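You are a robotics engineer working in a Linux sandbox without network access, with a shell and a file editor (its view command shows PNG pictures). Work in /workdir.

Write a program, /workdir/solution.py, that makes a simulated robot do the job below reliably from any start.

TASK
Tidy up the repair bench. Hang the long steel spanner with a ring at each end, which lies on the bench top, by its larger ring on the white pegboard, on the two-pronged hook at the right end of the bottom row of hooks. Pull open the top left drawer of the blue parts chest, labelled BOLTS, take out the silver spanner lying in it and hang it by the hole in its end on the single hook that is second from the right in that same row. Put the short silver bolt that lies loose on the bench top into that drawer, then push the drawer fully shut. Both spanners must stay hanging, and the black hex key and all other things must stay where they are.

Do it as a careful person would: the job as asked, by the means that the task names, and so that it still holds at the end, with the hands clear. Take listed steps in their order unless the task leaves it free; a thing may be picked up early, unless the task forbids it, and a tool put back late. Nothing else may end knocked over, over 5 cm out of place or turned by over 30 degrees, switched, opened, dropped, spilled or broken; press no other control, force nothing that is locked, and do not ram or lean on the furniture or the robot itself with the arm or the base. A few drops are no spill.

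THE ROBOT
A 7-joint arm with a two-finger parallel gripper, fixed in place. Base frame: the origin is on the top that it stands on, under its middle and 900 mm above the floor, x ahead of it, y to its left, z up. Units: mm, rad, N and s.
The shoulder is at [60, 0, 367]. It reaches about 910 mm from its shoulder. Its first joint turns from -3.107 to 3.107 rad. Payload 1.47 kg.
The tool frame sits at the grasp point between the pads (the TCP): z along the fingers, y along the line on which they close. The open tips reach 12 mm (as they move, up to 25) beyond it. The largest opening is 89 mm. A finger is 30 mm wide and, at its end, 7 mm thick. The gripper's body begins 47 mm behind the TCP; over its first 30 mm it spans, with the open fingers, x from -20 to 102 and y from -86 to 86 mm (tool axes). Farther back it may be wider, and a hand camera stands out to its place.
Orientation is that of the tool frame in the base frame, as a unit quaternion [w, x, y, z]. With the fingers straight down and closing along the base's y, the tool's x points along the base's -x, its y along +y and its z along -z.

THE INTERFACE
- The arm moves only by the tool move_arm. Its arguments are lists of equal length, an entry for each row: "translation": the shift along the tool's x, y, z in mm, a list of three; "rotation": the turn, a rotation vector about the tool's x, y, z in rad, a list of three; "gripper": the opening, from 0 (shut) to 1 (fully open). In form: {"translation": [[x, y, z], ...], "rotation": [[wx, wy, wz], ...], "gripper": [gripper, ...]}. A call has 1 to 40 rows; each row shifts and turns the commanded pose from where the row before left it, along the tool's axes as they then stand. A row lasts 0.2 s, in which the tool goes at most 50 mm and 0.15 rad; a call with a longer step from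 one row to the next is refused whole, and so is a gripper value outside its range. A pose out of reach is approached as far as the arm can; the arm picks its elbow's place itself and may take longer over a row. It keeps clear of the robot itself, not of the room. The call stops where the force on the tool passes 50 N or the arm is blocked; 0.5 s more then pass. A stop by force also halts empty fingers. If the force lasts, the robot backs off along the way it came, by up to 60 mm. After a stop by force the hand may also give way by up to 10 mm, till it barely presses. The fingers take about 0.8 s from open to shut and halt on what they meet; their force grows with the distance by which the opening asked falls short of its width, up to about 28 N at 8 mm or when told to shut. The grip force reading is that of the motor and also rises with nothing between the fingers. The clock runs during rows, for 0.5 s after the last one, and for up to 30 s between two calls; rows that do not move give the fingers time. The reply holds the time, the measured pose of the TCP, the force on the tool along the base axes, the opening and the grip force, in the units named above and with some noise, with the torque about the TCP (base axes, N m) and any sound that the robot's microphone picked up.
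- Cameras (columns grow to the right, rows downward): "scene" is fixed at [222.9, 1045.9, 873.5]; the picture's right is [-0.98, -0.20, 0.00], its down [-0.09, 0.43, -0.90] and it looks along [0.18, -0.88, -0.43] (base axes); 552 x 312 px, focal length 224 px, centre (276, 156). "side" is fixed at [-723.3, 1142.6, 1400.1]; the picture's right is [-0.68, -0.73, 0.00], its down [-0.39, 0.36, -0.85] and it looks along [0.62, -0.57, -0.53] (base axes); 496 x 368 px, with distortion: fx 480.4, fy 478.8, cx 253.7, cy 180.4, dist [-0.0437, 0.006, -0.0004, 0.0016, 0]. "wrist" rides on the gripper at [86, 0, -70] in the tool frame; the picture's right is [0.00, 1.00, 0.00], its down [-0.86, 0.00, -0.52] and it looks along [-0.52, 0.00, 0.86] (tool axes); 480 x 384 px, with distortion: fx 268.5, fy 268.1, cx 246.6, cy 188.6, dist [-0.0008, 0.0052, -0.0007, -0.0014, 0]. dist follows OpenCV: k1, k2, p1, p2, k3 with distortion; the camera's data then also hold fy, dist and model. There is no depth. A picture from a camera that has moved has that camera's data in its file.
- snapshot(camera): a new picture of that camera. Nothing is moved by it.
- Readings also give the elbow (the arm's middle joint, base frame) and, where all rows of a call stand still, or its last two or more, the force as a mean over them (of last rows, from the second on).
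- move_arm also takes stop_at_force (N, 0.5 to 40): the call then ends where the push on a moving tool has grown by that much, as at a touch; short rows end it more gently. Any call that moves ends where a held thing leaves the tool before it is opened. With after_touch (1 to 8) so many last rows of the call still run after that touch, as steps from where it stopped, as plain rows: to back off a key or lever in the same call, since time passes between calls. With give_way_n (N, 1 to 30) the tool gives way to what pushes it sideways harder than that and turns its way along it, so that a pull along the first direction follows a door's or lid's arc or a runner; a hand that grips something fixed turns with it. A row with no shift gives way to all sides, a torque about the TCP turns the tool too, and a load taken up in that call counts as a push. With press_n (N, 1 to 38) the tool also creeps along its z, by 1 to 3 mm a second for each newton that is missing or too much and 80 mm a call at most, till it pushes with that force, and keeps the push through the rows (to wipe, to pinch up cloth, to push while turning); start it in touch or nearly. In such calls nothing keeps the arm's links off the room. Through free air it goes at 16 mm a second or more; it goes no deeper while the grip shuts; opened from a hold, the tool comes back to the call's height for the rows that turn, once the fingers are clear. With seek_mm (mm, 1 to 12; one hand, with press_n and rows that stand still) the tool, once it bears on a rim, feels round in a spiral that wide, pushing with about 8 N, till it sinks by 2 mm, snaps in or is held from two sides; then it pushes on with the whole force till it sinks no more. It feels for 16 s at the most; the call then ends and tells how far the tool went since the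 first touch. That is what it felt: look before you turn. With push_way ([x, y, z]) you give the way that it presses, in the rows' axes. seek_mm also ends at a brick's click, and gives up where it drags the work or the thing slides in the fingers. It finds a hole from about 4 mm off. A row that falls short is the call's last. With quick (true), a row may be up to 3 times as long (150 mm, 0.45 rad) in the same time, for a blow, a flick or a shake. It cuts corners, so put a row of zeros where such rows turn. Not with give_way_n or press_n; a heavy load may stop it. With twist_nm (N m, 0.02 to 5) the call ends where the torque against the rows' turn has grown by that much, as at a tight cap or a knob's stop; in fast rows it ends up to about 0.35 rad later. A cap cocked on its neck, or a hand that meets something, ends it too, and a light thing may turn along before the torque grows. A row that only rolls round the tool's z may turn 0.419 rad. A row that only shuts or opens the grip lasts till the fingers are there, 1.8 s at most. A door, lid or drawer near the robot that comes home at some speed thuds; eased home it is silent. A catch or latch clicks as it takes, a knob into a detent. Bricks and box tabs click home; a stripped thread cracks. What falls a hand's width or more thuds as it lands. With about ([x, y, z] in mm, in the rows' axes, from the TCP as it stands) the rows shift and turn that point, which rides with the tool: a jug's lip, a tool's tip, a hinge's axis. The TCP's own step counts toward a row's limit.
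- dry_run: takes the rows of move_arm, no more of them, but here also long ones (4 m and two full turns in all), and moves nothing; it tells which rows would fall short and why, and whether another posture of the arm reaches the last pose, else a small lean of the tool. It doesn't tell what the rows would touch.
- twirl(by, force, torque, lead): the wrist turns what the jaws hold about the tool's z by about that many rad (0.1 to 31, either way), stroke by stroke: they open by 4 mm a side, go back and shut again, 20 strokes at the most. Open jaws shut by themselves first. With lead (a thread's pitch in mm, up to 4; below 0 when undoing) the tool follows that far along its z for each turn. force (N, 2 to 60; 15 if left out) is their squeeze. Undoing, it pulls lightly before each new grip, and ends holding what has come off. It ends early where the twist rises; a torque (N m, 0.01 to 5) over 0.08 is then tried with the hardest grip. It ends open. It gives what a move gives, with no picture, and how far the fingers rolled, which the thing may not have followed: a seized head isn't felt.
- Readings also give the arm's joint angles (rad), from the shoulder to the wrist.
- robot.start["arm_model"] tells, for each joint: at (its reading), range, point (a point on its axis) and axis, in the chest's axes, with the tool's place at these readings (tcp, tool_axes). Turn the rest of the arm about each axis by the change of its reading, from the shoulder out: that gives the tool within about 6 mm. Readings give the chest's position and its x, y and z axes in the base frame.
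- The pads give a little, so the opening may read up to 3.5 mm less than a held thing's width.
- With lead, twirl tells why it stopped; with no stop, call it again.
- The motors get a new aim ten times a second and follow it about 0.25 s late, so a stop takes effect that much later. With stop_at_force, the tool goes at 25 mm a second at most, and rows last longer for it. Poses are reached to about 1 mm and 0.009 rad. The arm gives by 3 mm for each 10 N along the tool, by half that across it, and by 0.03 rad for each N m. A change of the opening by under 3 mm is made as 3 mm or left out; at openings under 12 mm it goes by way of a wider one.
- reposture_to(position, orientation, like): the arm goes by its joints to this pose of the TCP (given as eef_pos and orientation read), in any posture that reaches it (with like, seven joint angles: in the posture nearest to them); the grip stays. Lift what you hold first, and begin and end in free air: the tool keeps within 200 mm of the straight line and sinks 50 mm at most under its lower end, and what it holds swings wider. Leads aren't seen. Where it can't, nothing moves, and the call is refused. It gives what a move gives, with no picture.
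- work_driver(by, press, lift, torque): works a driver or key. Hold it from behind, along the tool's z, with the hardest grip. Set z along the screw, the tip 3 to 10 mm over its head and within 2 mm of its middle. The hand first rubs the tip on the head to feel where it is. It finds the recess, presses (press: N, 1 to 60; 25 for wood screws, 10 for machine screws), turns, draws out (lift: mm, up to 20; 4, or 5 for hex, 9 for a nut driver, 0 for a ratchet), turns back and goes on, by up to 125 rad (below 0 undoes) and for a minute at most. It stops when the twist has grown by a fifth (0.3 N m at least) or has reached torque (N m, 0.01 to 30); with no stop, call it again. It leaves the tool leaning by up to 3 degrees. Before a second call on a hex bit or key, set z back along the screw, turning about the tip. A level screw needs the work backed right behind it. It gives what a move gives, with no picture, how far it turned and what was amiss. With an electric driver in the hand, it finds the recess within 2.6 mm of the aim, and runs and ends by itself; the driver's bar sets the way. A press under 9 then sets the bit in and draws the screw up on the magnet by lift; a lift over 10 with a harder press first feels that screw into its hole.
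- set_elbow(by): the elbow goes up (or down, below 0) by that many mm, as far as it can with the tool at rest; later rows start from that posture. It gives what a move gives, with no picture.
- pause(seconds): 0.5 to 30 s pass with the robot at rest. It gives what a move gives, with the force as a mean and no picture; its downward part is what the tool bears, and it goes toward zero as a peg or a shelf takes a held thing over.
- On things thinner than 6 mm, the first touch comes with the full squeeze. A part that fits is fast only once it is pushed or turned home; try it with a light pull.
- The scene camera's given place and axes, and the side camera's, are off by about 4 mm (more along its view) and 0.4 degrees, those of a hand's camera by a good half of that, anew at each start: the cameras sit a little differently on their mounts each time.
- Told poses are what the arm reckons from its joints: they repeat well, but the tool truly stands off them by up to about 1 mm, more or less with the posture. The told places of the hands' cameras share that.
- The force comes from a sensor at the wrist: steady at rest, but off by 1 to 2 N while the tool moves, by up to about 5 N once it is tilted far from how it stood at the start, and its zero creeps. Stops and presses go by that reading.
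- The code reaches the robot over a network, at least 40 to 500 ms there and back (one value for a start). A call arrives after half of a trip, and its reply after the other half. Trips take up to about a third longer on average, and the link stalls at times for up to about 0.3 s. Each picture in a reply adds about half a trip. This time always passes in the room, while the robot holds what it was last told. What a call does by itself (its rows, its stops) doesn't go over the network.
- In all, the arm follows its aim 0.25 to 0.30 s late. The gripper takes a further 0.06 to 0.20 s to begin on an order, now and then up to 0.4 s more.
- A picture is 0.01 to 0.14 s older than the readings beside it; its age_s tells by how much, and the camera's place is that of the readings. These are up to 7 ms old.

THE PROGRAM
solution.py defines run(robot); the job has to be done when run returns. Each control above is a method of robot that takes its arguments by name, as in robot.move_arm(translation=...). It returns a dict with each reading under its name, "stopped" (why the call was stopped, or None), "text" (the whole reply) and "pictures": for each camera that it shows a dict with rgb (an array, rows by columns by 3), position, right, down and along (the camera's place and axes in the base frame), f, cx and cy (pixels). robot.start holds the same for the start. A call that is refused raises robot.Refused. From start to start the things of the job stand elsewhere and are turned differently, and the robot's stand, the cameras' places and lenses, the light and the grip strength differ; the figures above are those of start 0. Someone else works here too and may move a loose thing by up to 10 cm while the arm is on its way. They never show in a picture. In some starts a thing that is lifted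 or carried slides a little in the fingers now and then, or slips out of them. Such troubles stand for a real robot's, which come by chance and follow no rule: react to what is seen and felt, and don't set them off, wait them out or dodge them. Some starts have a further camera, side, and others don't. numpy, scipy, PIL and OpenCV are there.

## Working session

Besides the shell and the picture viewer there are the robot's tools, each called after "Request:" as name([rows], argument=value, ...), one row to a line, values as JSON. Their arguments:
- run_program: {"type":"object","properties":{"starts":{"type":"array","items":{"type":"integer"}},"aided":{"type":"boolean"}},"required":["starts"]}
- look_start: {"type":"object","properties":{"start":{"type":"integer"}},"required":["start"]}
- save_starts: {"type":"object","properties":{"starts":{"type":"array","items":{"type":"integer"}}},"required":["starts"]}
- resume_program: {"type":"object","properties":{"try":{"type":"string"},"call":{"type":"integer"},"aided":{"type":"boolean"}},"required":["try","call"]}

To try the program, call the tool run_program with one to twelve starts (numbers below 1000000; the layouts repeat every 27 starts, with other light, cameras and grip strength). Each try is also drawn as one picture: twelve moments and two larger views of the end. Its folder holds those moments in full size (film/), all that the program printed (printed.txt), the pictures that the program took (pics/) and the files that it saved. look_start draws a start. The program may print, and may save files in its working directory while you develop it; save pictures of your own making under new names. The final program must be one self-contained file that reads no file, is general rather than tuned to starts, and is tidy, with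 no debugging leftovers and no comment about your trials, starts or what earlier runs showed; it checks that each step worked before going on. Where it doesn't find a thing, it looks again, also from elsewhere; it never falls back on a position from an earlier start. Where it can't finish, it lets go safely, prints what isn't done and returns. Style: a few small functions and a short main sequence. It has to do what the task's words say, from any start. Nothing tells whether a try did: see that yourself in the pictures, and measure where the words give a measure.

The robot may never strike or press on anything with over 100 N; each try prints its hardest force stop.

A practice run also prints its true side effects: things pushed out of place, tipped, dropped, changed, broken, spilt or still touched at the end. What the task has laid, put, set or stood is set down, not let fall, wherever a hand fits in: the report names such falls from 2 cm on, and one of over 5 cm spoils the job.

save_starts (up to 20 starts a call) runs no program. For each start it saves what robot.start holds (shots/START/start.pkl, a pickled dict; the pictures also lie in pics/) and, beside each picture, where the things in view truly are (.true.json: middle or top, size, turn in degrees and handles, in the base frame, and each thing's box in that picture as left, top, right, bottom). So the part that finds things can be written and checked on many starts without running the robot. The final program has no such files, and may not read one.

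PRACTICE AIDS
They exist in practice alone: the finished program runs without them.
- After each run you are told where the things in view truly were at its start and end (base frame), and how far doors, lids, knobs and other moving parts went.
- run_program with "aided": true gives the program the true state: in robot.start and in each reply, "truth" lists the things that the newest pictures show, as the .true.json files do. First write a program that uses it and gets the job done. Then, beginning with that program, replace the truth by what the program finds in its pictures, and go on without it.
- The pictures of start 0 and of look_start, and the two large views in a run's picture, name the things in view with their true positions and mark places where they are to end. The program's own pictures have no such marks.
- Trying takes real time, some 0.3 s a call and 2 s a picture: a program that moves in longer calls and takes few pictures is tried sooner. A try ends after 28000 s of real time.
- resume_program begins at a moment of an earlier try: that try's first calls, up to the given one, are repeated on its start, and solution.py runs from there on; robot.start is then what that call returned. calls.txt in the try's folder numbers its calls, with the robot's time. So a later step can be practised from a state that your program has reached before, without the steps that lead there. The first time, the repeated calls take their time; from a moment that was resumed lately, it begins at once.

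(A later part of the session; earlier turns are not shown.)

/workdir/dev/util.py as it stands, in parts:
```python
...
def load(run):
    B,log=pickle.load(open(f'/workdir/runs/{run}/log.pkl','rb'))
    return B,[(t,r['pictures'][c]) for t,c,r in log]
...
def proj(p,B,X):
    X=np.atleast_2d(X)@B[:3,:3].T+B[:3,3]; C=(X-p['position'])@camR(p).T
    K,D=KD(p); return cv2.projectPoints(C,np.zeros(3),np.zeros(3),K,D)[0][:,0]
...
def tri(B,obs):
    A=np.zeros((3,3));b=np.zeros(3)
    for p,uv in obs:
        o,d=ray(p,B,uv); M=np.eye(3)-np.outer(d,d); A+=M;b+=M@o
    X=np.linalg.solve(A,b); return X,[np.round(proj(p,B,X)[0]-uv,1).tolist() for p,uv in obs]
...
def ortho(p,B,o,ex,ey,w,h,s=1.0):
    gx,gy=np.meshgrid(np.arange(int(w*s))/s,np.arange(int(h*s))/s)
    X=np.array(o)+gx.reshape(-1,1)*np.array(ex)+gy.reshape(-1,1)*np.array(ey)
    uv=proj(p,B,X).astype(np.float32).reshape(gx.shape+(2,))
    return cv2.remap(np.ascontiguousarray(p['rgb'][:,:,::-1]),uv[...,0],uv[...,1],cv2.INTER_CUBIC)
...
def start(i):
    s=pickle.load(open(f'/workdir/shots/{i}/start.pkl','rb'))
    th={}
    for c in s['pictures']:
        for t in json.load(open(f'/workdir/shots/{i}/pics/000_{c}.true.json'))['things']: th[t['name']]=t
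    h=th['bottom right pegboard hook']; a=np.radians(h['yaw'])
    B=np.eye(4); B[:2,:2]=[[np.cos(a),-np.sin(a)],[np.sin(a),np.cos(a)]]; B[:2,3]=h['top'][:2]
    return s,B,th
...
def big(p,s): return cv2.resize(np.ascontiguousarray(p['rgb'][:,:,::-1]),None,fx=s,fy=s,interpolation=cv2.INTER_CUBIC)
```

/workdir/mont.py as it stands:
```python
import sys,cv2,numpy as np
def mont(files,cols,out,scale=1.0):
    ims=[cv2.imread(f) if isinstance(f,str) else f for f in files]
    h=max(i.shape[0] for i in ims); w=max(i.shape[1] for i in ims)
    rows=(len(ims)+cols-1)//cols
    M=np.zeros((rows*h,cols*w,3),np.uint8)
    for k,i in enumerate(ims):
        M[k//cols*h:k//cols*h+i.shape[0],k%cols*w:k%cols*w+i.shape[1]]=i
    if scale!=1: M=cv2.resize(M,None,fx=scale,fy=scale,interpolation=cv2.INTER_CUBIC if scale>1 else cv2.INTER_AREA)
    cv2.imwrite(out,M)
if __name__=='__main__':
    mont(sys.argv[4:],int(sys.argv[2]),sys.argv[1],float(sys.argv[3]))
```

View /workdir/v/a.png

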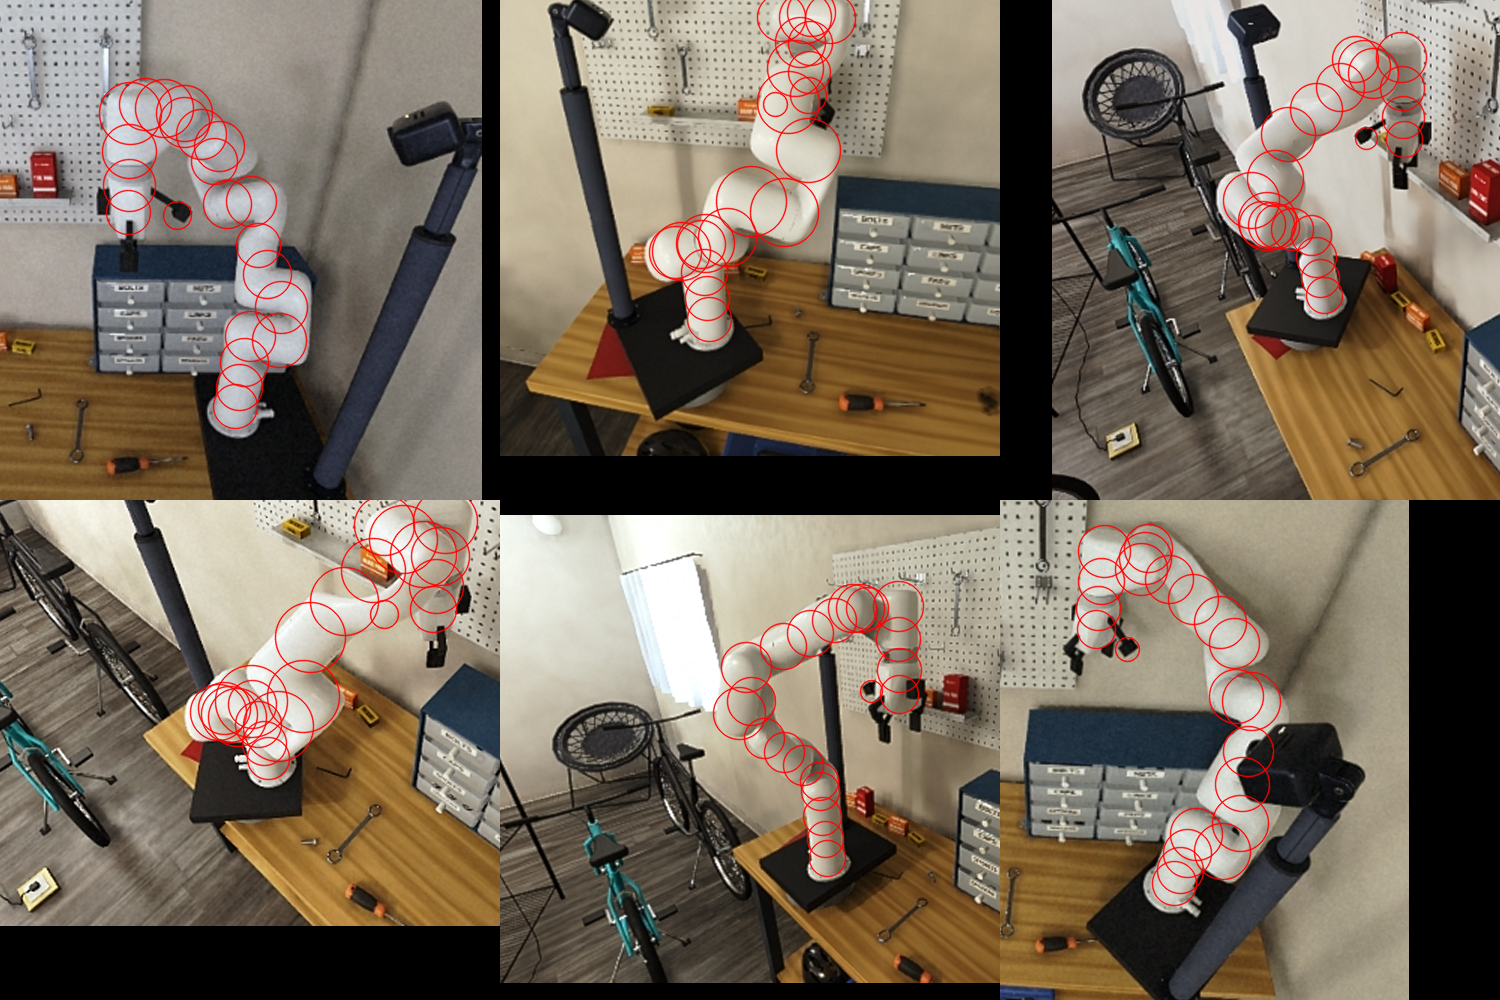

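```bash
cd /workdir; cat > dev/p_head.py <<'E'
import itertools

import cv2
import numpy as np
from scipy import ndimage
from scipy.optimize import least_squares, minimize
from scipy.spatial.transform import Rotation

RIGHT, IN, UP = np.eye(3)


class Failed(Exception):
    """A step did not work."""


# ---------------------------------------------------------------- geometry

def unit(v):
    v = np.asarray(v, float)
    return v / np.linalg.norm(v, axis=-1, keepdims=True)


def frame(position, z, x):
    """The pose at `position` with this z axis, and its x axis as near to `x` as it can be."""
    z = unit(z)
    x = unit(x - z * np.dot(x, z))
    pose = np.eye(4)
    pose[:3] = np.c_[x, np.cross(z, x), z, position]
    return pose


def moved(pose, shift):
    pose = pose.copy()
    pose[:3, 3] += shift
    return pose


def place(pose, points):
    return np.asarray(points, float) @ pose[:3, :3].T + pose[:3, 3]


def between(a, b, step, turn):
    """Poses from a (left out) to b, no more than `step` mm and `turn` rad apart."""
    shift = b[:3, 3] - a[:3, 3]
    spin = Rotation.from_matrix(a[:3, :3].T @ b[:3, :3]).as_rotvec()
    count = int(max(np.linalg.norm(shift) / step, np.linalg.norm(spin) / turn)) + 1
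    poses = [moved(a, shift * (k + 1) / count) for k in range(count)]
    for k, pose in enumerate(poses):
        pose[:3, :3] = a[:3, :3] @ Rotation.from_rotvec(spin * (k + 1) / count).as_matrix()
    return poses


def box_distance(points, boxes):
    """The signed distance of each point from the nearest box."""
    boxes = np.asarray(boxes, float)
    gap = np.maximum(boxes[:, 0] - points[..., None, :], points[..., None, :] - boxes[:, 1])
    return (np.linalg.norm(np.maximum(gap, 0), axis=-1) + np.minimum(gap.max(-1), 0)).min(-1)

E
cat > dev/p_arm.py <<'E'

# ---------------------------------------------------------------- arm model and planning

STAND = [((-145, -140, 0), (145, 225, 102)), ((-150, 120, 0), (-80, 195, 890)), ((-110, 85, 785), (-5, 195, 895))]
HAND_BALLS = np.array([(0, 0, -250, 50), (0, 0, -190, 47), (0, 0, -135, 52), (0, 35, -85, 40), (0, -35, -85, 40),
                       (0, 50, -40, 30), (0, -50, -40, 30), (0, 35, 0, 25), (0, -35, 0, 25), (88, 0, -78, 28)], float)


class Arm:
    """Kinematics of the arm, for many postures at once, and its distance from what is around it."""

    def __init__(self, start):
        model, origin = start["arm_model"], np.array(start["chest position"])
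        self.at, self.axes = np.array(model["at"]), unit(model["axis"])
        self.points = np.array(model["point"]) + origin
        self.low, self.high = np.array(model["range"]).T
        self.tool = frame(model["tcp"] + origin, model["tool_axes"][2], model["tool_axes"][0])
        self.random = np.random.default_rng(0)

    def forward(self, q):
        """The tool poses, and the points and axes of the joints."""
        turn, shift = np.tile(np.eye(3), (len(q), 1, 1)), np.zeros((len(q), 3))
        points, axes = [], []
        for point, axis, angle in zip(self.points, self.axes, (q - self.at).T):
            points.append(turn @ point + shift)
            axes.append(turn @ axis)
            skew, angle = np.cross(np.eye(3), axis), angle[:, None, None]
            turn = turn @ (np.eye(3) + np.sin(angle) * skew + (1 - np.cos(angle)) * skew @ skew)
            shift = points[-1] - turn @ point
        tool = turn @ self.tool[:3]
        tool[:, :, 3] += shift
        return tool, np.stack(points, 1), np.stack(axes, 1)

    def inverse(self, pose, q, rounds):
        """Postures near q that reach the pose, and which of them do."""
        for _ in range(rounds):
            tool, points, axes = self.forward(q)
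            spin = Rotation.from_matrix(pose[:3, :3] @ tool[:, :, :3].transpose(0, 2, 1)).as_rotvec()
            error = np.c_[(pose[:3, 3] - tool[:, :, 3]) / 300, spin]
            jac = np.concatenate([np.cross(axes, tool[:, None, :, 3] - points) / 300, axes], 2)
            step = (jac @ np.linalg.solve(jac.transpose(0, 2, 1) @ jac + 1e-3 * np.eye(6), error[..., None]))[..., 0]
            q = np.clip(q + step / np.maximum(1, np.abs(step).max(1, keepdims=True) / 0.4), self.low + 0.03, self.high - 0.03)
        return q, np.abs(error).max(1) < 0.003

    def balls(self, q, hand):
        """Centres and radii of balls that cover the column (4), upper arm (5), forearm (6) and hand."""
        tool, p, a = self.forward(q)
        p, a = p.transpose(1, 0, 2), a.transpose(1, 0, 2)
        links = [(p[0] - UP * depth, 58) for depth in (0, 80, 160, 230)]
        links += [(p[1] + 70 * a[1] + 35 * a[2], 72), (p[1] + 30 * a[1] + 130 * a[2], 60), (p[1] + 205 * a[2], 55),
                  (p[3] + 5 * a[3], 60), (p[3] - 75 * a[3], 62), (p[4] - 265 * a[4] - 65 * a[3], 62),
                  (p[4] - 230 * a[4], 58), (p[4] - 160 * a[4], 52), (p[4] - 80 * a[4] - 35 * a[5], 52),
                  (p[4] - 50 * a[5], 48), (p[4] + 15 * a[5], 52)]
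        in_hand = hand[:, :3] @ tool[:, :, :3].transpose(0, 2, 1) + tool[:, None, :, 3]
        centres = np.concatenate([np.stack([centre for centre, _ in links], 1), in_hand], 1)
        return centres, np.r_[[radius for _, radius in links], hand[:, 3]]

    def clearance(self, q, room, hand):
        """How far (mm) each posture keeps from the room, the stand and the arm itself."""
        centres, radii = self.balls(q, hand)
        to_room, boxes = room
        gaps = [box_distance(place(to_room, centres[:, 7:]), boxes) - radii[7:],
                box_distance(centres[:, 5:], STAND) - radii[5:] + 15]
        for near, far in ((slice(0, 7), slice(12, None)), (slice(7, 11), slice(17, None))):
            apart = np.linalg.norm(centres[:, near, None] - centres[:, None, far], axis=-1)
            gaps.append((apart - radii[near, None] - radii[far]).min(1) + 15)
        return np.concatenate(gaps, 1).min(1)

    def postures(self, poses, now, room, hand):
        """Postures for the first pose from which the arm can go on through the others, the best first."""
        seeds = self.random.uniform(self.low, self.high, (300, 7))
        seeds[:60] = now + self.random.normal(0, 0.5, (60, 7))
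        seeds[0] = now
        first, good = self.inverse(poses[0], seeds, 50)
        first = first[good]
        first = q = first[self.clearance(first, room, hand) > 10] if len(first) else first
        score = np.full(len(q), 70.0)
        for pose in [poses[0]] + [p for a, b in zip(poses, poses[1:]) for p in between(a, b, 40, 0.2)]:
            if not len(q):
                break
            q, good = self.inverse(pose, q, 5)
            spare = np.minimum(q - self.low, self.high - q).min(1)
            score = np.minimum.reduce([score, self.clearance(q, room, HAND_BALLS[:3]), 200 * spare])
            good &= score > 10
            first, q, score = first[good], q[good], score[good]
        score = score - 8 * np.linalg.norm(first - now, axis=1)
        return first[np.argsort(-score)], np.sort(score)[::-1]

    def route(self, start, goal, room, hand):
        """Postures from start to goal between which the joints can move straight, or None."""
        ends = self.clearance(np.array([start, goal]), room, hand)

        def free(a, b):
            q = np.linspace(a, b, int(np.abs(b - a).max() / 0.05) + 2)
            needed = np.minimum.reduce([np.full(len(q), 35.0), ends[0] - 3 + 25 * np.abs(q - start).max(1),
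                                        ends[1] - 3 + 25 * np.abs(q - goal).max(1)])
            return (self.clearance(q, room, hand) > needed).all()

        if free(start, goal):
            return [start, goal]
        trees, best = ([[start]], [[goal]]), None
        for attempt in range(400):
            tree, other = trees[attempt % 2], trees[1 - attempt % 2]
            aim = start + self.random.random() * (goal - start) + self.random.normal(0, 0.3 + attempt / 200, 7)
            aim = np.clip(aim, self.low + 0.15, self.high - 0.15)
            branch, link = (min(t, key=lambda path: np.linalg.norm(path[-1] - aim)) for t in (tree, other))
            if free(branch[-1], aim):
                tree.append(branch + [aim])
                if free(aim, link[-1]):
                    path = (tree[-1] + link[::-1])[::1 - 2 * (attempt % 2)]
                    length = np.linalg.norm(np.diff(path, axis=0), axis=1).sum()
                    best = min(best or (np.inf,), (length, attempt, path))
            if best and attempt > best[1] + 30:
                break
        return best and best[2]

E
cat > /tmp/a.py <<'E'
import sys,time; sys.path.insert(0,'/workdir/dev')
from util import *
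exec(open('dev/p_head.py').read()+open('dev/p_arm.py').read())
s,B,th=start(1); A=Arm(s)
q=np.array([s['joint angles']]); T=np.vstack([A.forward(q)[0][0],[0,0,0,1]])
for p in [(-68,-342,250),(-68,-342,100),(-68,-342,500)]:
    T2=B@frame(p,[0,0,-1],[-1,0,0])
    for P in between(T,T2,20,.1): q,g=A.inverse(P,q,4)
    T=T2; print(q,g)
q=np.array([[-0.093, -0.567, -0.014, 2.231, 1.552, 1.677, -1.667]]); T=B@frame((0,-200,680),[0,1,0],[0,0,1])
for p in [(0,-100,680),(-60,-100,700),(60,-100,700),(-130,-250,700),(-254,-100,680),(-314,-100,700),(-194,-100,700)]:
    T2=B@frame(p,[0,1,0],[0,0,1])
    for P in between(T,T2,20,.1): q,g=A.inverse(P,q,4)
    T=T2; print(q,g)
ims=[];I=np.eye(4)
for i,c in[(3,'side'),(19,'side'),(2,'side'),(4,'side'),(1,'scene'),(7,'side')]:
    s,B,th=start(i); p=s['pictures'][c]; im=big(p,1.5); K=Arm(s); C,R=K.balls(np.array([s['joint angles']]),HAND_BALLS)
    m=np.zeros(im.shape[:2],np.uint8)
    for X,r in zip(C[0],R):
        uv=(proj(p,I,X)[0]+.5)*1.5; dd=(X-p['position'])@p['along']
        cv2.circle(m,tuple(np.int32(uv)),int(r*p['f']*1.5/dd),255,-1)
    cv2.drawContours(im,cv2.findContours(m,cv2.RETR_LIST,1)[0],-1,(0,0,255))
    uv=np.int32(proj(p,I,C[0,7])[0]*1.5); im=np.pad(im,((300,300),(300,300),(0,0)))
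    ims.append(im[uv[1]+100:uv[1]+500,uv[0]+100:uv[0]+500])
mont(ims,3,'/workdir/v/a.png')
E
python3 /tmp/a.py
```

```text
[[ 0.87 -0.82 -0.56  2.85 -0.46  1.07 -2.44]] [ True]
[[ 1.08 -0.13 -0.9   3.   -0.42  0.24 -2.54]] [ True]
[[ 0.99 -0.8  -0.36  2.13 -0.26  1.76 -2.46]] [ True]
[[-0.03 -0.56  0.22  2.21  1.7   1.43 -1.67]] [ True]
[[-0.   -0.76  0.21  2.3   1.71  1.42 -1.55]] [ True]
[[-0.06 -0.35  0.23  2.    1.66  1.42 -1.66]] [ True]
[[-0.13 -0.98 -0.19  2.42  1.45  1.82 -1.44]] [ True]
[[-0.12 -1.54  0.25  2.63  1.85  1.55 -1.11]] [ True]
[[-0.09 -1.67  0.23  2.58  1.82  1.52 -0.93]] [ True]
[[-0.18 -1.29  0.26  2.52  1.84  1.59 -1.25]] [ True]
```

View /workdir/v/a.png

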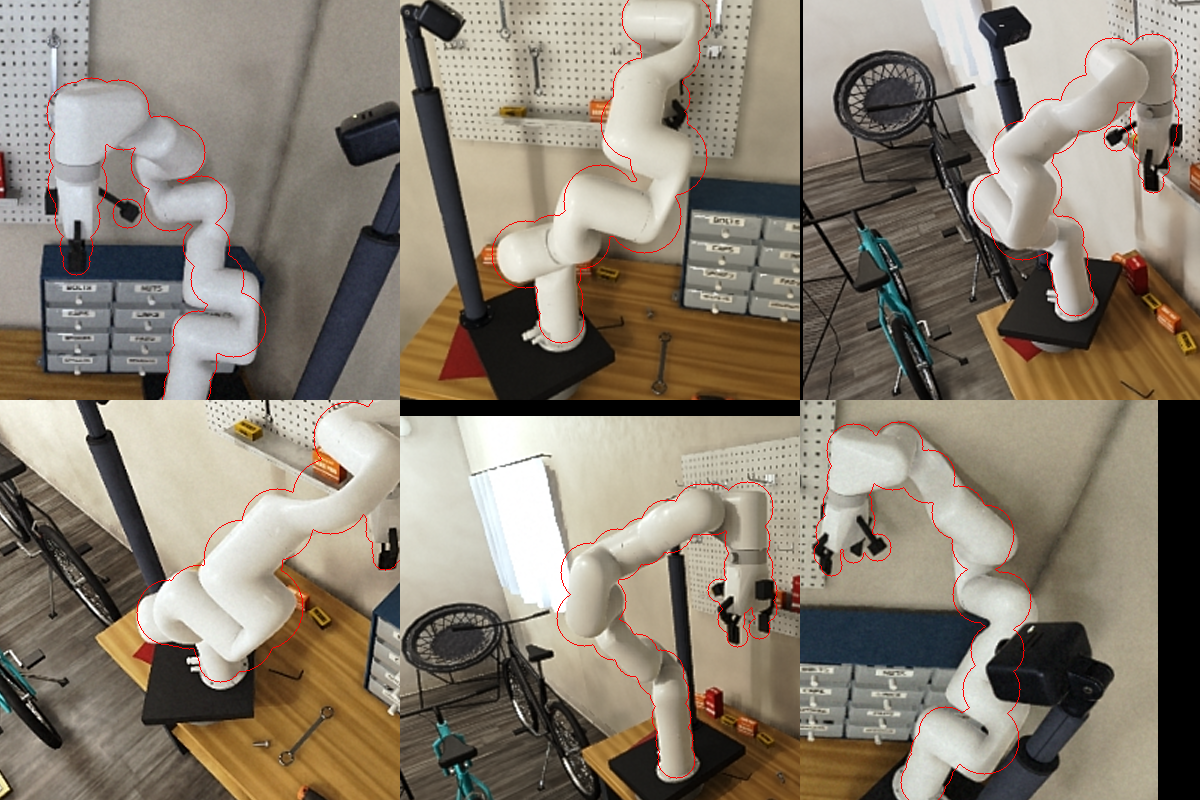

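```bash
cd /workdir; cat > dev/ex_lib2.py <<'E'
import pickle,time
np.set_printoptions(precision=2,suppress=True,linewidth=160)
ROOM=[((-800,-545,-100),(600,70,5)),((-800,-70,0),(-230,70,125)),((-38,-170,0),(562,70,362)),((-3000,58,-900),(3000,500,3000)),((-800,-45,500),(40,70,1000)),((680,-3000,-900),(1000,500,3000))]
DRAWER=((-28,-292,270),(162,-140,340))
class Bot:
    def __init__(s,robot,B):
        s.r=robot; s.B=B; s.arm=Arm(robot.start); s.log=[]; s.grip=1.0; s.boxes=list(ROOM); s.note(robot.start); s.aim=s.pose; s.hand=HAND_BALLS
    def note(s,r):
        s.last=r; T=np.eye(4); T[:3,:3]=Rotation.from_quat(r['orientation'],scalar_first=True).as_matrix(); T[:3,3]=r['eef_pos']
        s.pose=np.linalg.inv(s.B)@T; s.q=np.array(r['joint angles']); s.F=s.B[:3,:3].T@r['contact_force']; return r
    def go(s,*Ts,grip=None,step=45,**k):
        if grip is not None: s.grip=grip
        Ts=[s.aim]+list(Ts); P=[s.aim]+[p for a,b in zip(Ts,Ts[1:]) for p in between(a,b,step,.14)]
        D=[np.linalg.inv(a)@b for a,b in zip(P,P[1:])]
        r=s.note(s.r.move_arm(translation=[d[:3,3].tolist() for d in D],rotation=[Rotation.from_matrix(d[:3,:3]).as_rotvec().tolist() for d in D],gripper=[s.grip]*len(D),**k))
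        T=Ts[-1]; s.aim=T if not r['stopped'] else s.pose
        print('go',len(D),s.pose[:3,3],'err',s.pose[:3,3]-T[:3,3],r['stopped'],'q',s.q,'F',s.F,'op',r['opening'],r['finger_force'],[ (a,b) for a,b in r.items() if a not in('stopped', 'text', 'time_s', 'eef_pos', 'orientation', 'contact_force', 'torque', 'opening', 'finger_force', 'joint angles', 'elbow', "joints allow a turn about the tool's z of", 'chest position', 'chest axes', 'truth', 'pictures')])
        return r
    def travel(s,*Ts):
        t=time.time(); room=(np.linalg.inv(s.B),s.boxes)
        Q,S=s.arm.postures([s.B@T for T in Ts],s.q,room,s.hand)
        for q,sc in zip(Q[:6],S):
            path=s.arm.route(s.q,q,room,s.hand)
            if path: break
        print('plan',len(Q),sc,q,len(path),round(time.time()-t,1))
        for a,b in zip(path,path[1:]):
            n=int(np.abs(b-a).max()/1.2)+1
            for q in np.linspace(a,b,n+1)[1:]:
                T=s.arm.forward(q[None])[0][0]
                t=time.time()
                r=s.note(s.r.reposture_to(position=T[:,3].tolist(),orientation=Rotation.from_matrix(T[:,:3]).as_quat(scalar_first=True).tolist(),like=q.tolist()))
                print('  repos',r['time_s'],s.pose[:3,3],s.q-q,r['stopped'],round(time.time()-t,1))
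        s.aim=Ts[0]
    def snap(s,tag='',cam='wrist'):
        r=s.r.snapshot(camera=cam); s.log.append((tag,cam,r)); r['pose']=s.pose; return r
    def truth(s,name):
        r=s.r.snapshot(camera='wrist')
        return [t for t in r['truth'] if t['name']==name]
    def save(s): pickle.dump((s.B,s.log),open('log.pkl','wb'))
def bench_truth(start):
    h=[t for t in start['truth'] if t['name']=='bottom right pegboard hook'][0]; a=np.radians(h['yaw'])
    return frame([h['top'][0],h['top'][1],0],[0,0,1],np.array([np.cos(a),np.sin(a),0]))
E
cat > dev/ex2.py <<'E'
def run(robot):
    b=Bot(robot,bench_truth(robot.start))
    try:
        a=np.radians(40); z=np.array([0,np.sin(a),-np.cos(a)])
        K=frame([67,-160,298]-8*z,z,-IN)
        V=moved(K,-100*z)
        b.travel(V,K,moved(K,-120*IN),moved(V,-120*IN)); b.snap('knob far')
        b.go(moved(V,[-60,0,0])); b.snap('knob left')
        b.go(moved(K,-50*z),grip=.5); b.snap('knob near')
        b.go(K,step=15,stop_at_force=8); b.snap('knob at')
        b.go(K,grip=0); b.snap('knob held')
        for d in (10,30,60,90,110,118,121,124):
            b.go(moved(K,-d*IN),step=8)
            if b.F[1]>25 and d>100: break
        b.snap('pulled')
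        b.go(b.aim,grip=.5); b.go(moved(b.aim,-70*z))
        b.boxes.append(DRAWER)
        V=frame([67,-240,480],-UP,-IN)
        b.travel(V); b.go(V,grip=1); b.snap('in1')
        b.go(frame([67,-240,400],-UP,-IN)); b.snap('in2')
        b.go(frame([67,-160,420],-UP,-IN)); b.snap('in3')
        for x in (RIGHT,-RIGHT):
            V=frame([67,-205,400],-UP,x)
            b.travel(moved(V,60*UP),V); b.go(V); b.snap('in4')
        b.snap('','side')
    finally: b.save()
E
cat dev/p_head.py dev/p_arm.py dev/ex_lib2.py dev/ex2.py > solution.py
```

```text
(no output)
```

Request:
run_program(starts=[1,20], aided=true)

```text
start 1: the program ran to its end; ended at 69 s after 46 calls; force stops 0; side effects: none; picture: runs/004_start1/film.png
truly, at the start (base frame, mm): 19 mm ring spanner middle [300.0, 79.0, 3.0], turned 0.0 degrees; bottom right pegboard hook top [368.0, 421.0, 723.0], turned 0.0 degrees; bolts drawer middle [435.0, 360.0, 297.0], slid to 0.0 (shut 0.0, open 120.0); spanner middle [436.0, 335.0, 284.0], turned 0.0 degrees; bottom third pegboard hook top [114.0, 428.0, 723.0], turned 0.0 degrees; axle bolt middle [257.0, 264.0, 9.0], turned -26.0 degrees; inner tube box middle [200.0, 429.0, 588.0], turned 0.0 degrees
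truly, at the end (base frame, mm): 19 mm ring spanner middle [300.0, 79.0, 3.0], turned 0.0 degrees; bottom right pegboard hook top [368.0, 421.0, 723.0], turned 0.0 degrees; bolts drawer middle [435.0, 242.0, 297.0], slid to 117.5 (shut 0.0, open 120.0); spanner middle [436.0, 218.0, 284.0], turned 0.0 degrees; bottom third pegboard hook top [114.0, 428.0, 723.0], turned 0.0 degrees; axle bolt middle [257.0, 264.0, 9.0], turned -26.0 degrees; bolts drawer top [435.0, 222.0, 278.0], turned 0.0 degrees; caps drawer middle [435.0, 360.0, 207.0], slid to 0.0 (shut 0.0, open 120.0); nuts drawer middle [630.0, 360.0, 297.0], slid to 0.0 (shut 0.0, open 120.0); links drawer middle [630.0, 360.0, 207.0], slid to 0.0 (shut 0.0, open 120.0); spokes drawer middle [435.0, 360.0, 117.0], slid to 0.0 (shut 0.0, open 120.0); inner tube box middle [200.0, 429.0, 588.0], turned 0.0 degrees; pads drawer middle [630.0, 360.0, 117.0], slid to 0.0 (shut 0.0, open 120.0); spacers drawer middle [435.0, 360.0, 28.0], slid to 0.0 (shut 0.0, open 120.0); washers drawer middle [825.0, 360.0, 297.0], slid to 0.0 (shut 0.0, open 120.0); brake pads box middle [80.0, 429.0, 558.0], turned 0.0 degrees
truly, parts that move: bolts drawer slides from 0 (shut) to 120 (open) mm: 0 at the start, 0 to 117.5 on the way, 117.5 at the end; nuts drawer slides from 0 (shut) to 120 (open) mm: 0 at the start, 0 to 0 on the way, 0 at the end; caps drawer slides from 0 (shut) to 120 (open) mm: 0 at the start, 0 to 0 on the way, 0 at the end; links drawer slides from 0 (shut) to 120 (open) mm: 0 at the start, 0 to 0 on the way, 0 at the end; spokes drawer slides from 0 (shut) to 120 (open) mm: 0 at the start, 0 to 0 on the way, 0 at the end; pads drawer slides from 0 (shut) to 120 (open) mm: 0 at the start, 0 to 0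 on the way, 0 at the end; spacers drawer slides from 0 (shut) to 120 (open) mm: 0 at the start, 0 to 0 on the way, 0 at the end; washers drawer slides from 0 (shut) to 120 (open) mm: 0 at the start, 0 to 0 on the way, 0 at the end
7 -2.23] F [ 1.3  4.1 -0.1] op 17.9 23.9 []
go 2 [  66.9 -280.1  303.6] err [-0.1   3.04 -0.53] None q [ 0.28  0.31 -0.45  2.02 -2.23 -1.19 -2.25] F [ 0.2  3.9 -0.3] op 17.9 23.7 []
go 1 [  67.2 -283.6  303.9] err [ 0.2   2.54 -0.23] None q [ 0.27  0.31 -0.45  2.02 -2.24 -1.19 -2.25] F [1.4 4.2 0. ] op 17.9 24.0 []
go 1 [  67.  -286.3  303.8] err [ 0.    2.84 -0.33] None q [ 0.31  0.32 -0.5   2.02 -2.23 -1.2  -2.27] F [-0.4  3.6 -0.2] op 17.9 24.0 []
go 1 [  67.  -289.2  304. ] err [ 0.   -0.06 -0.13] None q [ 0.3   0.32 -0.51  2.02 -2.23 -1.21 -2.27] F [ 0.1  0.1 -0.1] op 44.1 0.0 [('mean force', [0.31, 1.27, -0.42])]
go 2 [  66.6 -333.6  357.7] err [-0.4   0.54 -0.05] None q [ 0.25  0.27 -0.55  1.92 -2.32 -1.36 -2.21] F [-0.1 -0.1  0. ] op 44.1 0.1 []
plan 38 24.469531090764434 [ 0.82 -0.21 -0.32  1.81 -0.06  1.53  2.08] 3 0.1
  repos 38.6 [   8.8 -440.6  209.4] [-0.05 -0.03  0.06 -0.   -0.03  0.03  0.03] None 2.4
  repos 40.9 [ 292.3 -432.6  299.1] [-0.05 -0.01  0.05 -0.02 -0.05  0.01  0.04] None 2.5
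  repos 43.2 [ 305.6 -404.4  434.3] [ 0.02 -0.   -0.02  0.    0.   -0.01 -0.  ] None 2.2
  repos 45.6 [  66.1 -239.3  480.3] [-0.02 -0.    0.02  0.   -0.   -0.    0.  ] None 2.3
go 1 [  67.1 -240.2  479.6] err [ 0.1 -0.2 -0.4] None q [ 0.8  -0.21 -0.3   1.81 -0.06  1.52  2.08] F [-0.1 -0.2  0.1] op 88.9 0.1 [('mean force', [-0.23, -0.08, 0.2])]
go 2 [  66.8 -239.7  400.4] err [-0.2  0.3  0.4] None q [ 0.84 -0.23 -0.36  2.05 -0.08  1.3   2.09] F [-0.2 -0.4  0. ] op 88.9 0.1 []
go 2 [  67.8 -160.8  420.2] err [ 0.8 -0.8  0.2] None q [ 0.89 -0.08 -0.27  1.86 -0.02  1.36  2.2 ] F [-0.7 -0.4  0.1] op 88.9 0.1 []
plan 113 56.93519068137224 [ 0.98 -0.17 -0.41  1.82 -0.07  1.47  0.58] 2 0.1
  repos 54.7 [  68.6 -182.8  441.1] [-0.05  0.    0.05  0.    0.   -0.   -0.  ] None 3.1
  repos 56.7 [  67.1 -205.3  459.5] [-0.09  0.01  0.08 -0.    0.01  0.   -0.02] None 2.4
go 2 [  66.9 -204.9  400. ] err [-0.1  0.1  0. ] None q [ 0.88 -0.17 -0.33  2.   -0.06  1.3   0.57] F [-0.3  0.1 -0.2] op 88.9 0.1 []
plan 73 44.91149378779482 [ 1.17 -0.18 -0.58  1.82 -0.1   1.47 -2.53] 3 0.1
  repos 61.5 [-162.8 -190.2  815. ] [-0.03 -0.    0.    0.01  0.02 -0.   -0.02] None 3.5
  repos 64.6 [ -12.4 -155.4  642.3] [-0.03  0.01  0.02 -0.    0.02  0.   -0.01] None 3.5
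  repos 66.9 [  66.9 -206.2  459.9] [-0.03 -0.    0.03  0.    0.   -0.   -0.01] None 2.4
go 2 [  66.7 -205.6  399.4] err [-0.3 -0.6 -0.6] None q [ 1.12 -0.19 -0.55  2.   -0.1   1.3  -2.53] F [-0.3 -0.5  0.1] op 88.9 0.1 []

start 20: the program ran to its end; ended at 50 s after 41 calls; force stops 0; side effects: none; picture: runs/004_start20/film.png
truly, at the start (base frame, mm): 19 mm ring spanner middle [450.0, -29.0, 3.0], turned 180.0 degrees; bottom right pegboard hook top [382.0, -371.0, 723.0], turned -180.0 degrees; bolts drawer middle [315.0, -310.0, 297.0], slid to 0.0 (shut 0.0, open 120.0); spanner middle [336.0, -314.0, 284.0], turned -122.0 degrees; bottom third pegboard hook top [636.0, -378.0, 723.0], turned -180.0 degrees; axle bolt middle [592.0, 0.0, 9.0], turned 122.0 degrees; bolts drawer top [315.0, -290.0, 278.0], turned -180.0 degrees
truly, at the end (base frame, mm): 19 mm ring spanner middle [450.0, -29.0, 3.0], turned 180.0 degrees; bottom right pegboard hook top [382.0, -371.0, 723.0], turned -180.0 degrees; bolts drawer middle [315.0, -193.0, 297.0], slid to 117.0 (shut 0.0, open 120.0); spanner middle [336.0, -197.0, 284.0], turned -122.0 degrees; bottom third pegboard hook top [636.0, -378.0, 723.0], turned -180.0 degrees; axle bolt middle [592.0, 0.0, 9.0], turned 122.0 degrees; bolts drawer top [315.0, -173.0, 278.0], turned -180.0 degrees; caps drawer middle [315.0, -310.0, 207.0], slid to 0.0 (shut 0.0, open 120.0); nuts drawer middle [120.0, -310.0, 297.0], slid to 0.0 (shut 0.0, open 120.0); links drawer middle [120.0, -310.0, 207.0], slid to 0.0 (shut 0.0, open 120.0); spokes drawer middle [315.0, -310.0, 117.0], slid to 0.0 (shut 0.0, open 120.0); inner tube box middle [550.0, -379.0, 588.0], turned -180.0 degrees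; pads drawer middle [120.0, -310.0, 117.0], slid to 0.0 (shut 0.0, open 120.0); spacers drawer middle [315.0, -310.0, 28.0], slid to 0.0 (shut 0.0, open 120.0); stem spacer middle [315.0, -280.0, 16.0], turned -72.0 degrees; stem spacer middle [365.0, -280.0, 16.0], turned -105.0 degrees
truly, parts that move: bolts drawer slides from 0 (shut) to 120 (open) mm: 0 at the start, 0 to 117 on the way, 117 at the end; caps drawer slides from 0 (shut) to 120 (open) mm: 0 at the start, 0 to 0 on the way, 0 at the end; nuts drawer slides from 0 (shut) to 120 (open) mm: 0 at the start, 0 to 0 on the way, 0 at the end; links drawer slides from 0 (shut) to 120 (open) mm: 0 at the start, 0 to 0 on the way, 0 at the end; spokes drawer slides from 0 (shut) to 120 (open) mm: 0 at the start, 0 to 0 on the way, 0 at the end; pads drawer slides from 0 (shut) to 120 (open) mm: 0 at the start, 0 to 0 on the way, 0 at the end; spacers drawer slides from 0 (shut) to 120 (open) mm: 0 at the start, 0 to 0 on the way, 0 at the end; bearings drawer slides from 0 (shut) to 120 (open) mm: 0 at the start, 0 to 0 on the way, 0 at the end
.2 -0.1] op 18.1 28.1 []
go 3 [  67.2 -271.9  304.7] err [0.2  3.24 0.57] None q [ 0.85 -0.81 -0.56  2.75 -0.98  1.59 -0.83] F [-2.9  4.3  0.2] op 18.1 27.6 []
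go 2 [  67.2 -280.1  304.9] err [0.2  3.04 0.77] None q [ 0.86 -0.79 -0.54  2.75 -0.96  1.59 -0.81] F [-2.6  4.4  0.4] op 18.1 27.9 []
go 1 [  67.1 -283.3  305. ] err [0.1  2.84 0.87] None q [ 0.88 -0.79 -0.55  2.74 -0.96  1.6  -0.8 ] F [-2.   4.2  0.3] op 18.1 27.9 []
go 1 [  67.2 -285.9  304.9] err [0.2  3.24 0.77] None q [ 0.89 -0.78 -0.55  2.74 -0.95  1.6  -0.8 ] F [-1.5  4.1  0.5] op 18.1 27.8 []
go 1 [  67.2 -286.   304.9] err [0.2  3.14 0.77] None q [ 0.89 -0.78 -0.55  2.74 -0.95  1.6  -0.8 ] F [ 0.6 -0.3  0.6] op 44.1 0.1 [('mean force', [-0.72, 0.31, 0.58])]
go 2 [  68.4 -332.9  359.4] err [1.4  1.24 1.65] None q [ 0.95 -0.72 -0.4   2.58 -0.78  1.74 -0.8 ] F [ 0.5 -0.2  0.5] op 44.1 0.1 []
plan 101 63.33501335241538 [ 0.94 -1.06 -0.67  2.09 -0.61  1.93 -1.24] 2 0.1
  repos 26.4 [  67.  -239.9  480.1] [ 0.   -0.   -0.   -0.   -0.    0.    0.01] None 2.6
go 1 [  67.1 -239.8  479.9] err [ 0.1  0.2 -0.1] None q [ 0.94 -1.06 -0.67  2.09 -0.61  1.94 -1.24] F [-0.2 -0.5  0. ] op 88.4 0.0 [('mean force', [-0.01, 0.5, 0.06])]
go 2 [  66.7 -239.7  399.1] err [-0.3  0.3 -0.9] None q [ 0.89 -1.19 -0.76  2.33 -0.71  1.8  -1.21] F [-0.3 -0.4  0.2] op 88.4 0.1 []
go 2 [  67.  -159.6  419.9] err [-0.   0.4 -0.1] None q [ 0.89 -1.19 -0.84  2.15 -0.81  1.89 -1.39] F [-0.2 -0.3  0.1] op 88.4 0.2 []
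plan 46 34.265773129564764 [ 0.87  1.27 -2.43  2.08  0.79  2.08  1.57] 5 0.3
  repos 33.8 [-100.7 -425.5  544.2] [-0.03  0.01  0.02 -0.    0.01  0.   -0.01] None 2.6
  repos 35.9 [ 206.9 -594.1  520.7] [-0.13 -0.03  0.14  0.   -0.   -0.03  0.02] None 2.5
  repos 37.9 [  62.7 -686.3  458.3] [ 0.01 -0.06  0.05  0.01 -0.04 -0.06  0.03] None 2.2
  repos 40.5 [  66.6 -205.8  459.9] [ 0.01 -0.   -0.    0.   -0.   -0.01  0.01] None 2.4
go 2 [  66.3 -205.   399.8] err [-0.7 -0.  -0.2] None q [ 0.92  1.38 -2.36  2.26  0.87  2.    1.56] F [ 0.2 -0.4  0.4] op 88.4 0.0 []
plan 79 47.21627523563632 [ 1.5   0.83 -2.5   2.15  0.46  1.69 -1.12] 2 0.1
  repos 44.5 [  69.6 -217.1  430.1] [ 0. -0. -0. -0. -0. -0. -0.] None 1.8
  repos 46.4 [  71.2 -216.   450.9] [-0.01  0.    0.   -0.    0.    0.01 -0.01] None 1.7
  repos 48.3 [  67.1 -204.3  460.1] [-0.02  0.01  0.01 -0.    0.01  0.01 -0.02] None 1.8
go 2 [  67.  -204.5  400.6] err [-0.   0.5  0.6] None q [ 1.49  0.9  -2.43  2.33  0.54  1.57 -1.16] F [ 0.1 -0.3  0. ] op 88.4 0.1 []
```

```bash
cd /workdir; head -24 runs/004_start1/printed.txt | cut -c1-200; cat > /tmp/a.py <<'E'
import sys; sys.path.insert(0,'/workdir/dev')
from util import *
ims=[]
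B,L=load('004_start1'); ims+=[big(L[i][1],1) for i in (0,1,2,4,5,6,7,8,9,10)]
B,L=load('004_start20'); ims+=[big(L[i][1],1) for i in (7,9)]
mont(ims,4,'/workdir/v/a.png')
E
python3 /tmp/a.py
```

```text
plan 66 9.813611513380074 [ 0.48  0.22 -0.51  1.87 -2.28 -1.25 -1.95] 5 0.2
  repos 2.0 [ -94.  -746.6  639.5] [-0.04  0.02 -0.    0.    0.03 -0.03 -0.02] None 2.9
  repos 3.8 [ -40.8 -765.7  530.8] [ 0.   -0.01  0.01  0.   -0.01  0.    0.01] None 2.8
  repos 5.8 [ 103.6 -820.6  614.8] [-0.04  0.03  0.    0.    0.04 -0.04 -0.02] None 3.5
  repos 7.8 [ 232.3 -664.5  622.6] [-0.05  0.03  0.03 -0.    0.03 -0.03 -0.  ] None 3.8
  repos 9.9 [ 175.2 -438.1  436.2] [-0.03  0.    0.03  0.01  0.02 -0.   -0.01] None 3.3
  repos 11.8 [  67.2 -228.9  380.2] [-0.04 -0.01  0.05  0.   -0.01  0.01  0.01] None 3.1
go 2 [   6.8 -228.8  380.3] err [-0.2   0.62 -0.43] None q [ 0.48 -0.01 -0.44  2.11 -2.36 -1.14 -1.91] F [ 0.1 -0.3  0.1] op 88.9 0.2 []
go 2 [  66.7 -196.9  341.9] err [-0.3   0.38 -0.53] None q [ 0.46  0.26 -0.41  1.93 -2.23 -1.13 -1.99] F [0.  0.2 0. ] op 44.9 0.0 []
go 4 [  67.4 -167.9  305.6] err [ 0.4  -2.76  1.47] None q [ 0.48  0.31 -0.37  1.97 -2.16 -1.04 -2.04] F [-0.4 -4.4  3.3] op 45.2 0.0 []
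go 1 [  66.9 -169.   303.6] err [-0.1  -3.86 -0.53] None q [ 0.48  0.32 -0.37  1.97 -2.16 -1.04 -2.03] F [-0.7 -7.3  0.6] op 17.9 23.8 [('mean force', [-0.74, -6.71, 1.43])]
go 2 [  67.  -172.6  303.6] err [ 0.    2.54 -0.53] None q [ 0.47  0.31 -0.37  1.97 -2.16 -1.05 -2.04] F [2.4 3.9 0.8] op 17.9 24.9 []
go 3 [  67.  -192.1  303.8] err [ 0.    3.04 -0.33] None q [ 0.43  0.31 -0.38  1.99 -2.17 -1.07 -2.09] F [2.1 4.  0.3] op 17.9 23.8 []
go 4 [  67.1 -222.6  303.7] err [ 0.1   2.54 -0.43] None q [ 0.38  0.3  -0.41  2.01 -2.19 -1.11 -2.14] F [1.  3.3 0.1] op 17.9 23.5 []
go 4 [  66.8 -252.   303.9] err [-0.2   3.14 -0.23] None q [ 0.33  0.3  -0.43  2.02 -2.21 -1.15 -2.2 ] F [2.2 4.  0. ] op 17.9 23.9 []
go 3 [  67.1 -271.7  303.7] err [ 0.1   3.44 -0.43] None q [ 0.29  0.3  -0.44  2.02 -2.23 -1.17 -2.23] F [ 1.3  4.1 -0.1] op 17.9 23.9 []
go 2 [  66.9 -280.1  303.6] err [-0.1   3.04 -0.53] None q [ 0.28  0.31 -0.45  2.02 -2.23 -1.19 -2.25] F [ 0.2  3.9 -0.3] op 17.9 23.7 []
go 1 [  67.2 -283.6  303.9] err [ 0.2   2.54 -0.23] None q [ 0.27  0.31 -0.45  2.02 -2.24 -1.19 -2.25] F [1.4 4.2 0. ] op 17.9 24.0 []
go 1 [  67.  -286.3  303.8] err [ 0.    2.84 -0.33] None q [ 0.31  0.32 -0.5   2.02 -2.23 -1.2  -2.27] F [-0.4  3.6 -0.2] op 17.9 24.0 []
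go 1 [  67.  -289.2  304. ] err [ 0.   -0.06 -0.13] None q [ 0.3   0.32 -0.51  2.02 -2.23 -1.21 -2.27] F [ 0.1  0.1 -0.1] op 44.1 0.0 [('mean force', [0.31, 1.27, -0.42])]
go 2 [  66.6 -333.6  357.7] err [-0.4   0.54 -0.05] None q [ 0.25  0.27 -0.55  1.92 -2.32 -1.36 -2.21] F [-0.1 -0.1  0. ] op 44.1 0.1 []
plan 38 24.469531090764434 [ 0.82 -0.21 -0.32  1.81 -0.06  1.53  2.08] 3 0.1
  repos 38.6 [   8.8 -440.6  209.4] [-0.05 -0.03  0.06 -0.   -0.03  0.03  0.03] None 2.4
  repos 40.9 [ 292.3 -432.6  299.1] [-0.05 -0.01  0.05 -0.02 -0.05  0.01  0.04] None 2.5
```

View /workdir/v/a.png

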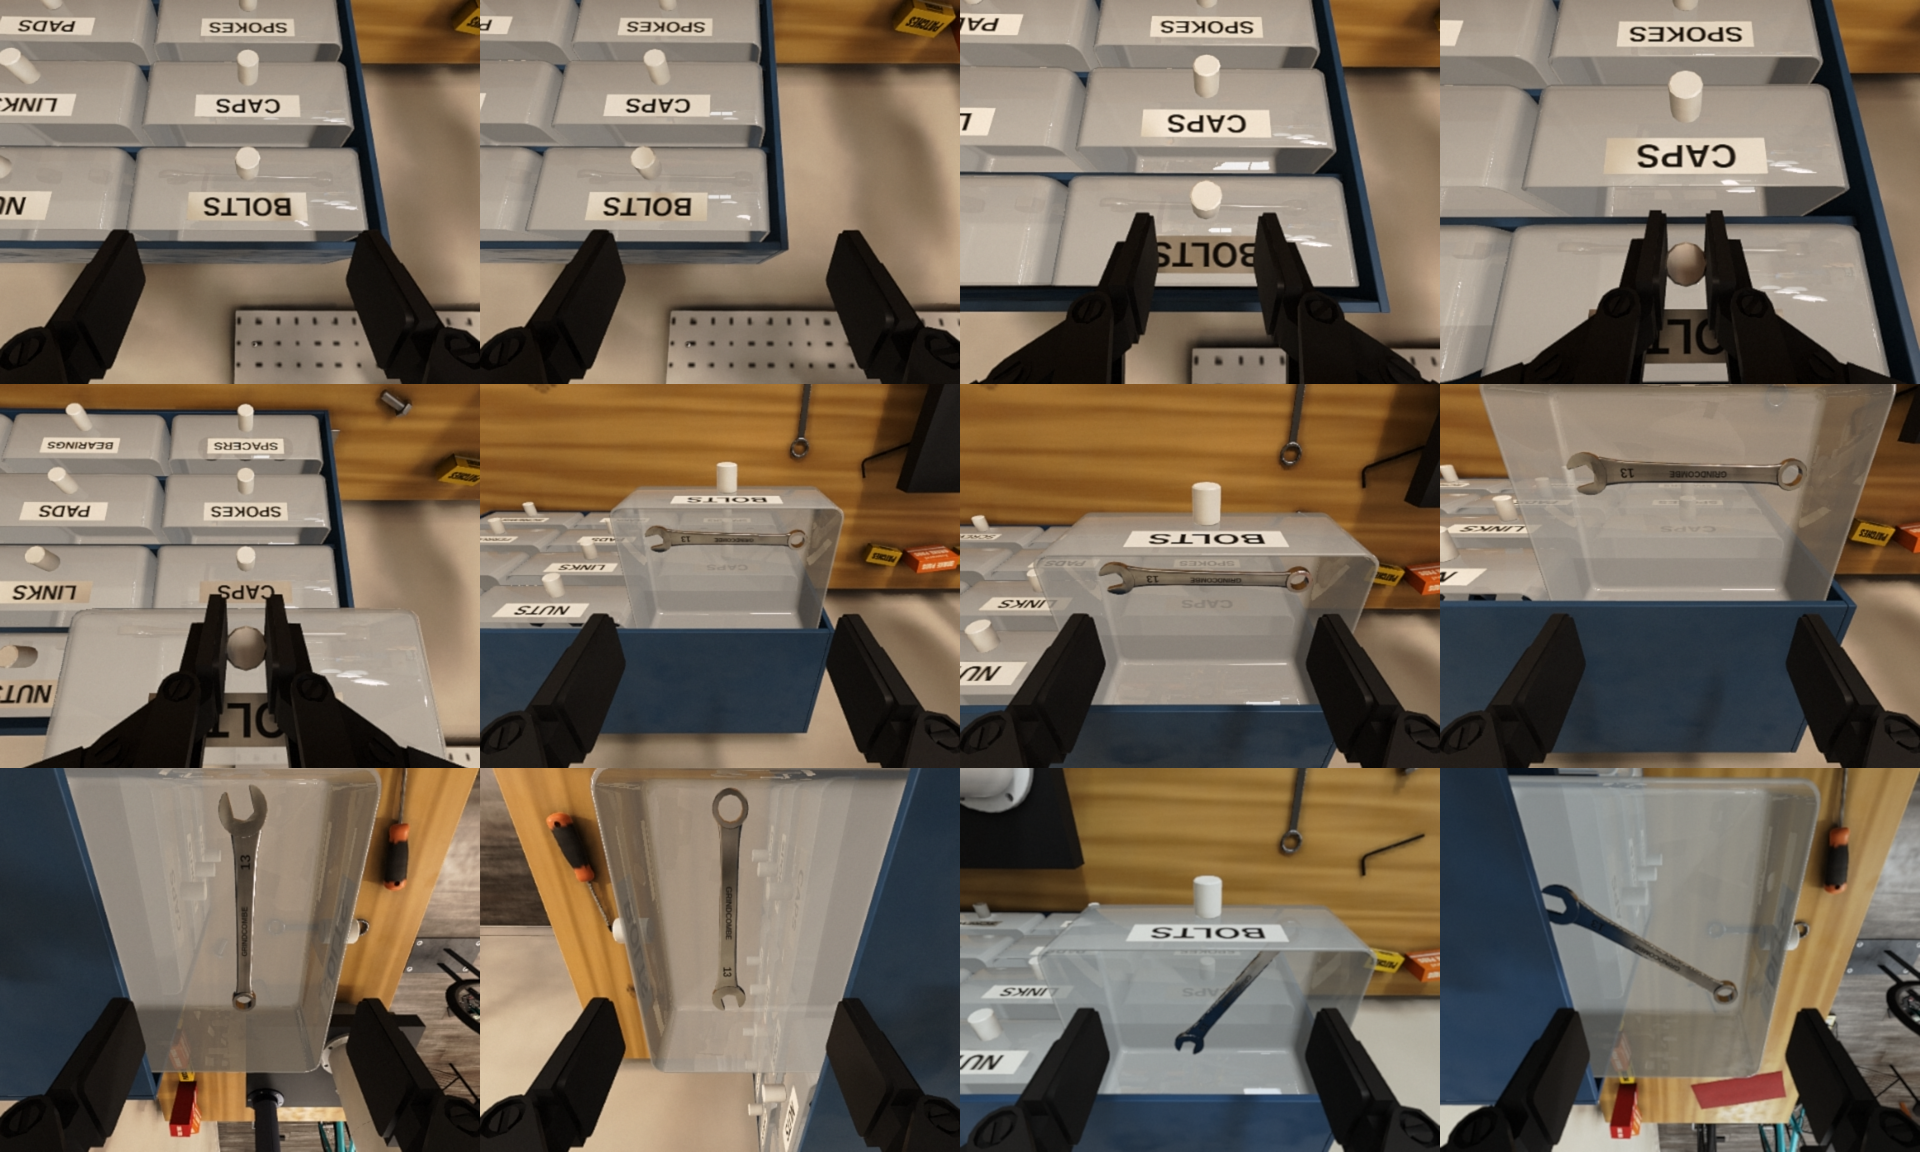

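```bash
cd /workdir; cat >> dev/util.py <<'E'
def grid(im,o,ex,ey,s,step=10):
    h,w=im.shape[:2]
    for k in range(int(w/s/step)+1):
        cv2.putText(im,str(int(o[0]+ex*k*step)),(int(k*step*s)-10,10),0,.35,(0,0,255))
        for j in range(int(h/s/step)+1): cv2.circle(im,(int(k*step*s),int(j*step*s)),1,(255,0,0),-1)
    for j in range(int(h/s/step)+1): cv2.putText(im,str(int(o[1]+ey*j*step)),(0,int(j*step*s)+3),0,.35,(0,0,255))
    return im
E
cat > /tmp/a.py <<'E'
import sys; sys.path.insert(0,'/workdir/dev')
from util import *
B,L=load('004_start1'); ims=[]
for i in (8,9,10):
    ims.append(grid(ortho(L[i][1],B,(-32,-178,285),(1,0,0),(0,-1,0),210,50,7),(-100,25),1,-1,7))
B,L3=load('003_start1')
ims.append(grid(ortho(L3[1][1],B,(-93,-447,3),(0,1,0),(1,0,0),210,50,7),(-105,25),1,-1,7))
mont(ims,1,'/workdir/v/a.png')
P=[p for t,p in L]
off={0:(0,0),1:(480,0),2:(960,0),4:(1440,0),5:(0,384),6:(480,384),7:(960,384),8:(1440,384),9:(0,768),10:(480,768)}
def T(name,*o): print(name,*tri(B,[(P[i],np.array(uv,float)-off[i]) for i,uv in o]))
T('knob end',(0,(247.5,159)),(1,(643,158)),(2,(1206,193)))
T('caps knob end',(0,(247.5,58)),(1,(655,58)),(2,(1207,64)),(4,(1685,81)))
T('chest TL corner',(0,(393,248)),(1,(788,248)),(2,(1390,311)),(6,(833,628)),(8,(1856,604)))
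T('label corner',(0,(306,192)),(1,(706,192)))
T('label corner',(0,(188,221)),(1,(585,221)))
T('drawer top left',(6,(838,509)),(7,(1372,557)),(10,(600,771)))
E
python3 /tmp/a.py
```

```text
knob end [  67.2  -163.81  294.84] [[-0.4, -1.1], [0.5, -0.1], [-0.2, 1.6]]
caps knob end [  67.08 -163.49  202.39] [[-0.1, -0.3], [0.2, -0.7], [-0.6, 0.1], [0.6, 1.4]]
chest TL corner [ -36.55 -144.5   356.49] [[-1.4, -0.1], [-0.2, 0.3], [1.2, -0.2], [1.4, 1.6], [-1.6, -2.5]]
label corner [  22.8  -148.21  315.52] [[-0.0, -0.1], [-0.0, 0.1]]
label corner [ 110.26 -146.91  337.65] [[0.0, -0.0], [-0.0, 0.0]]
drawer top left [ -25.01 -256.4   336.76] [[2.5, 1.1], [-0.6, -2.1], [2.2, 4.6]]
```

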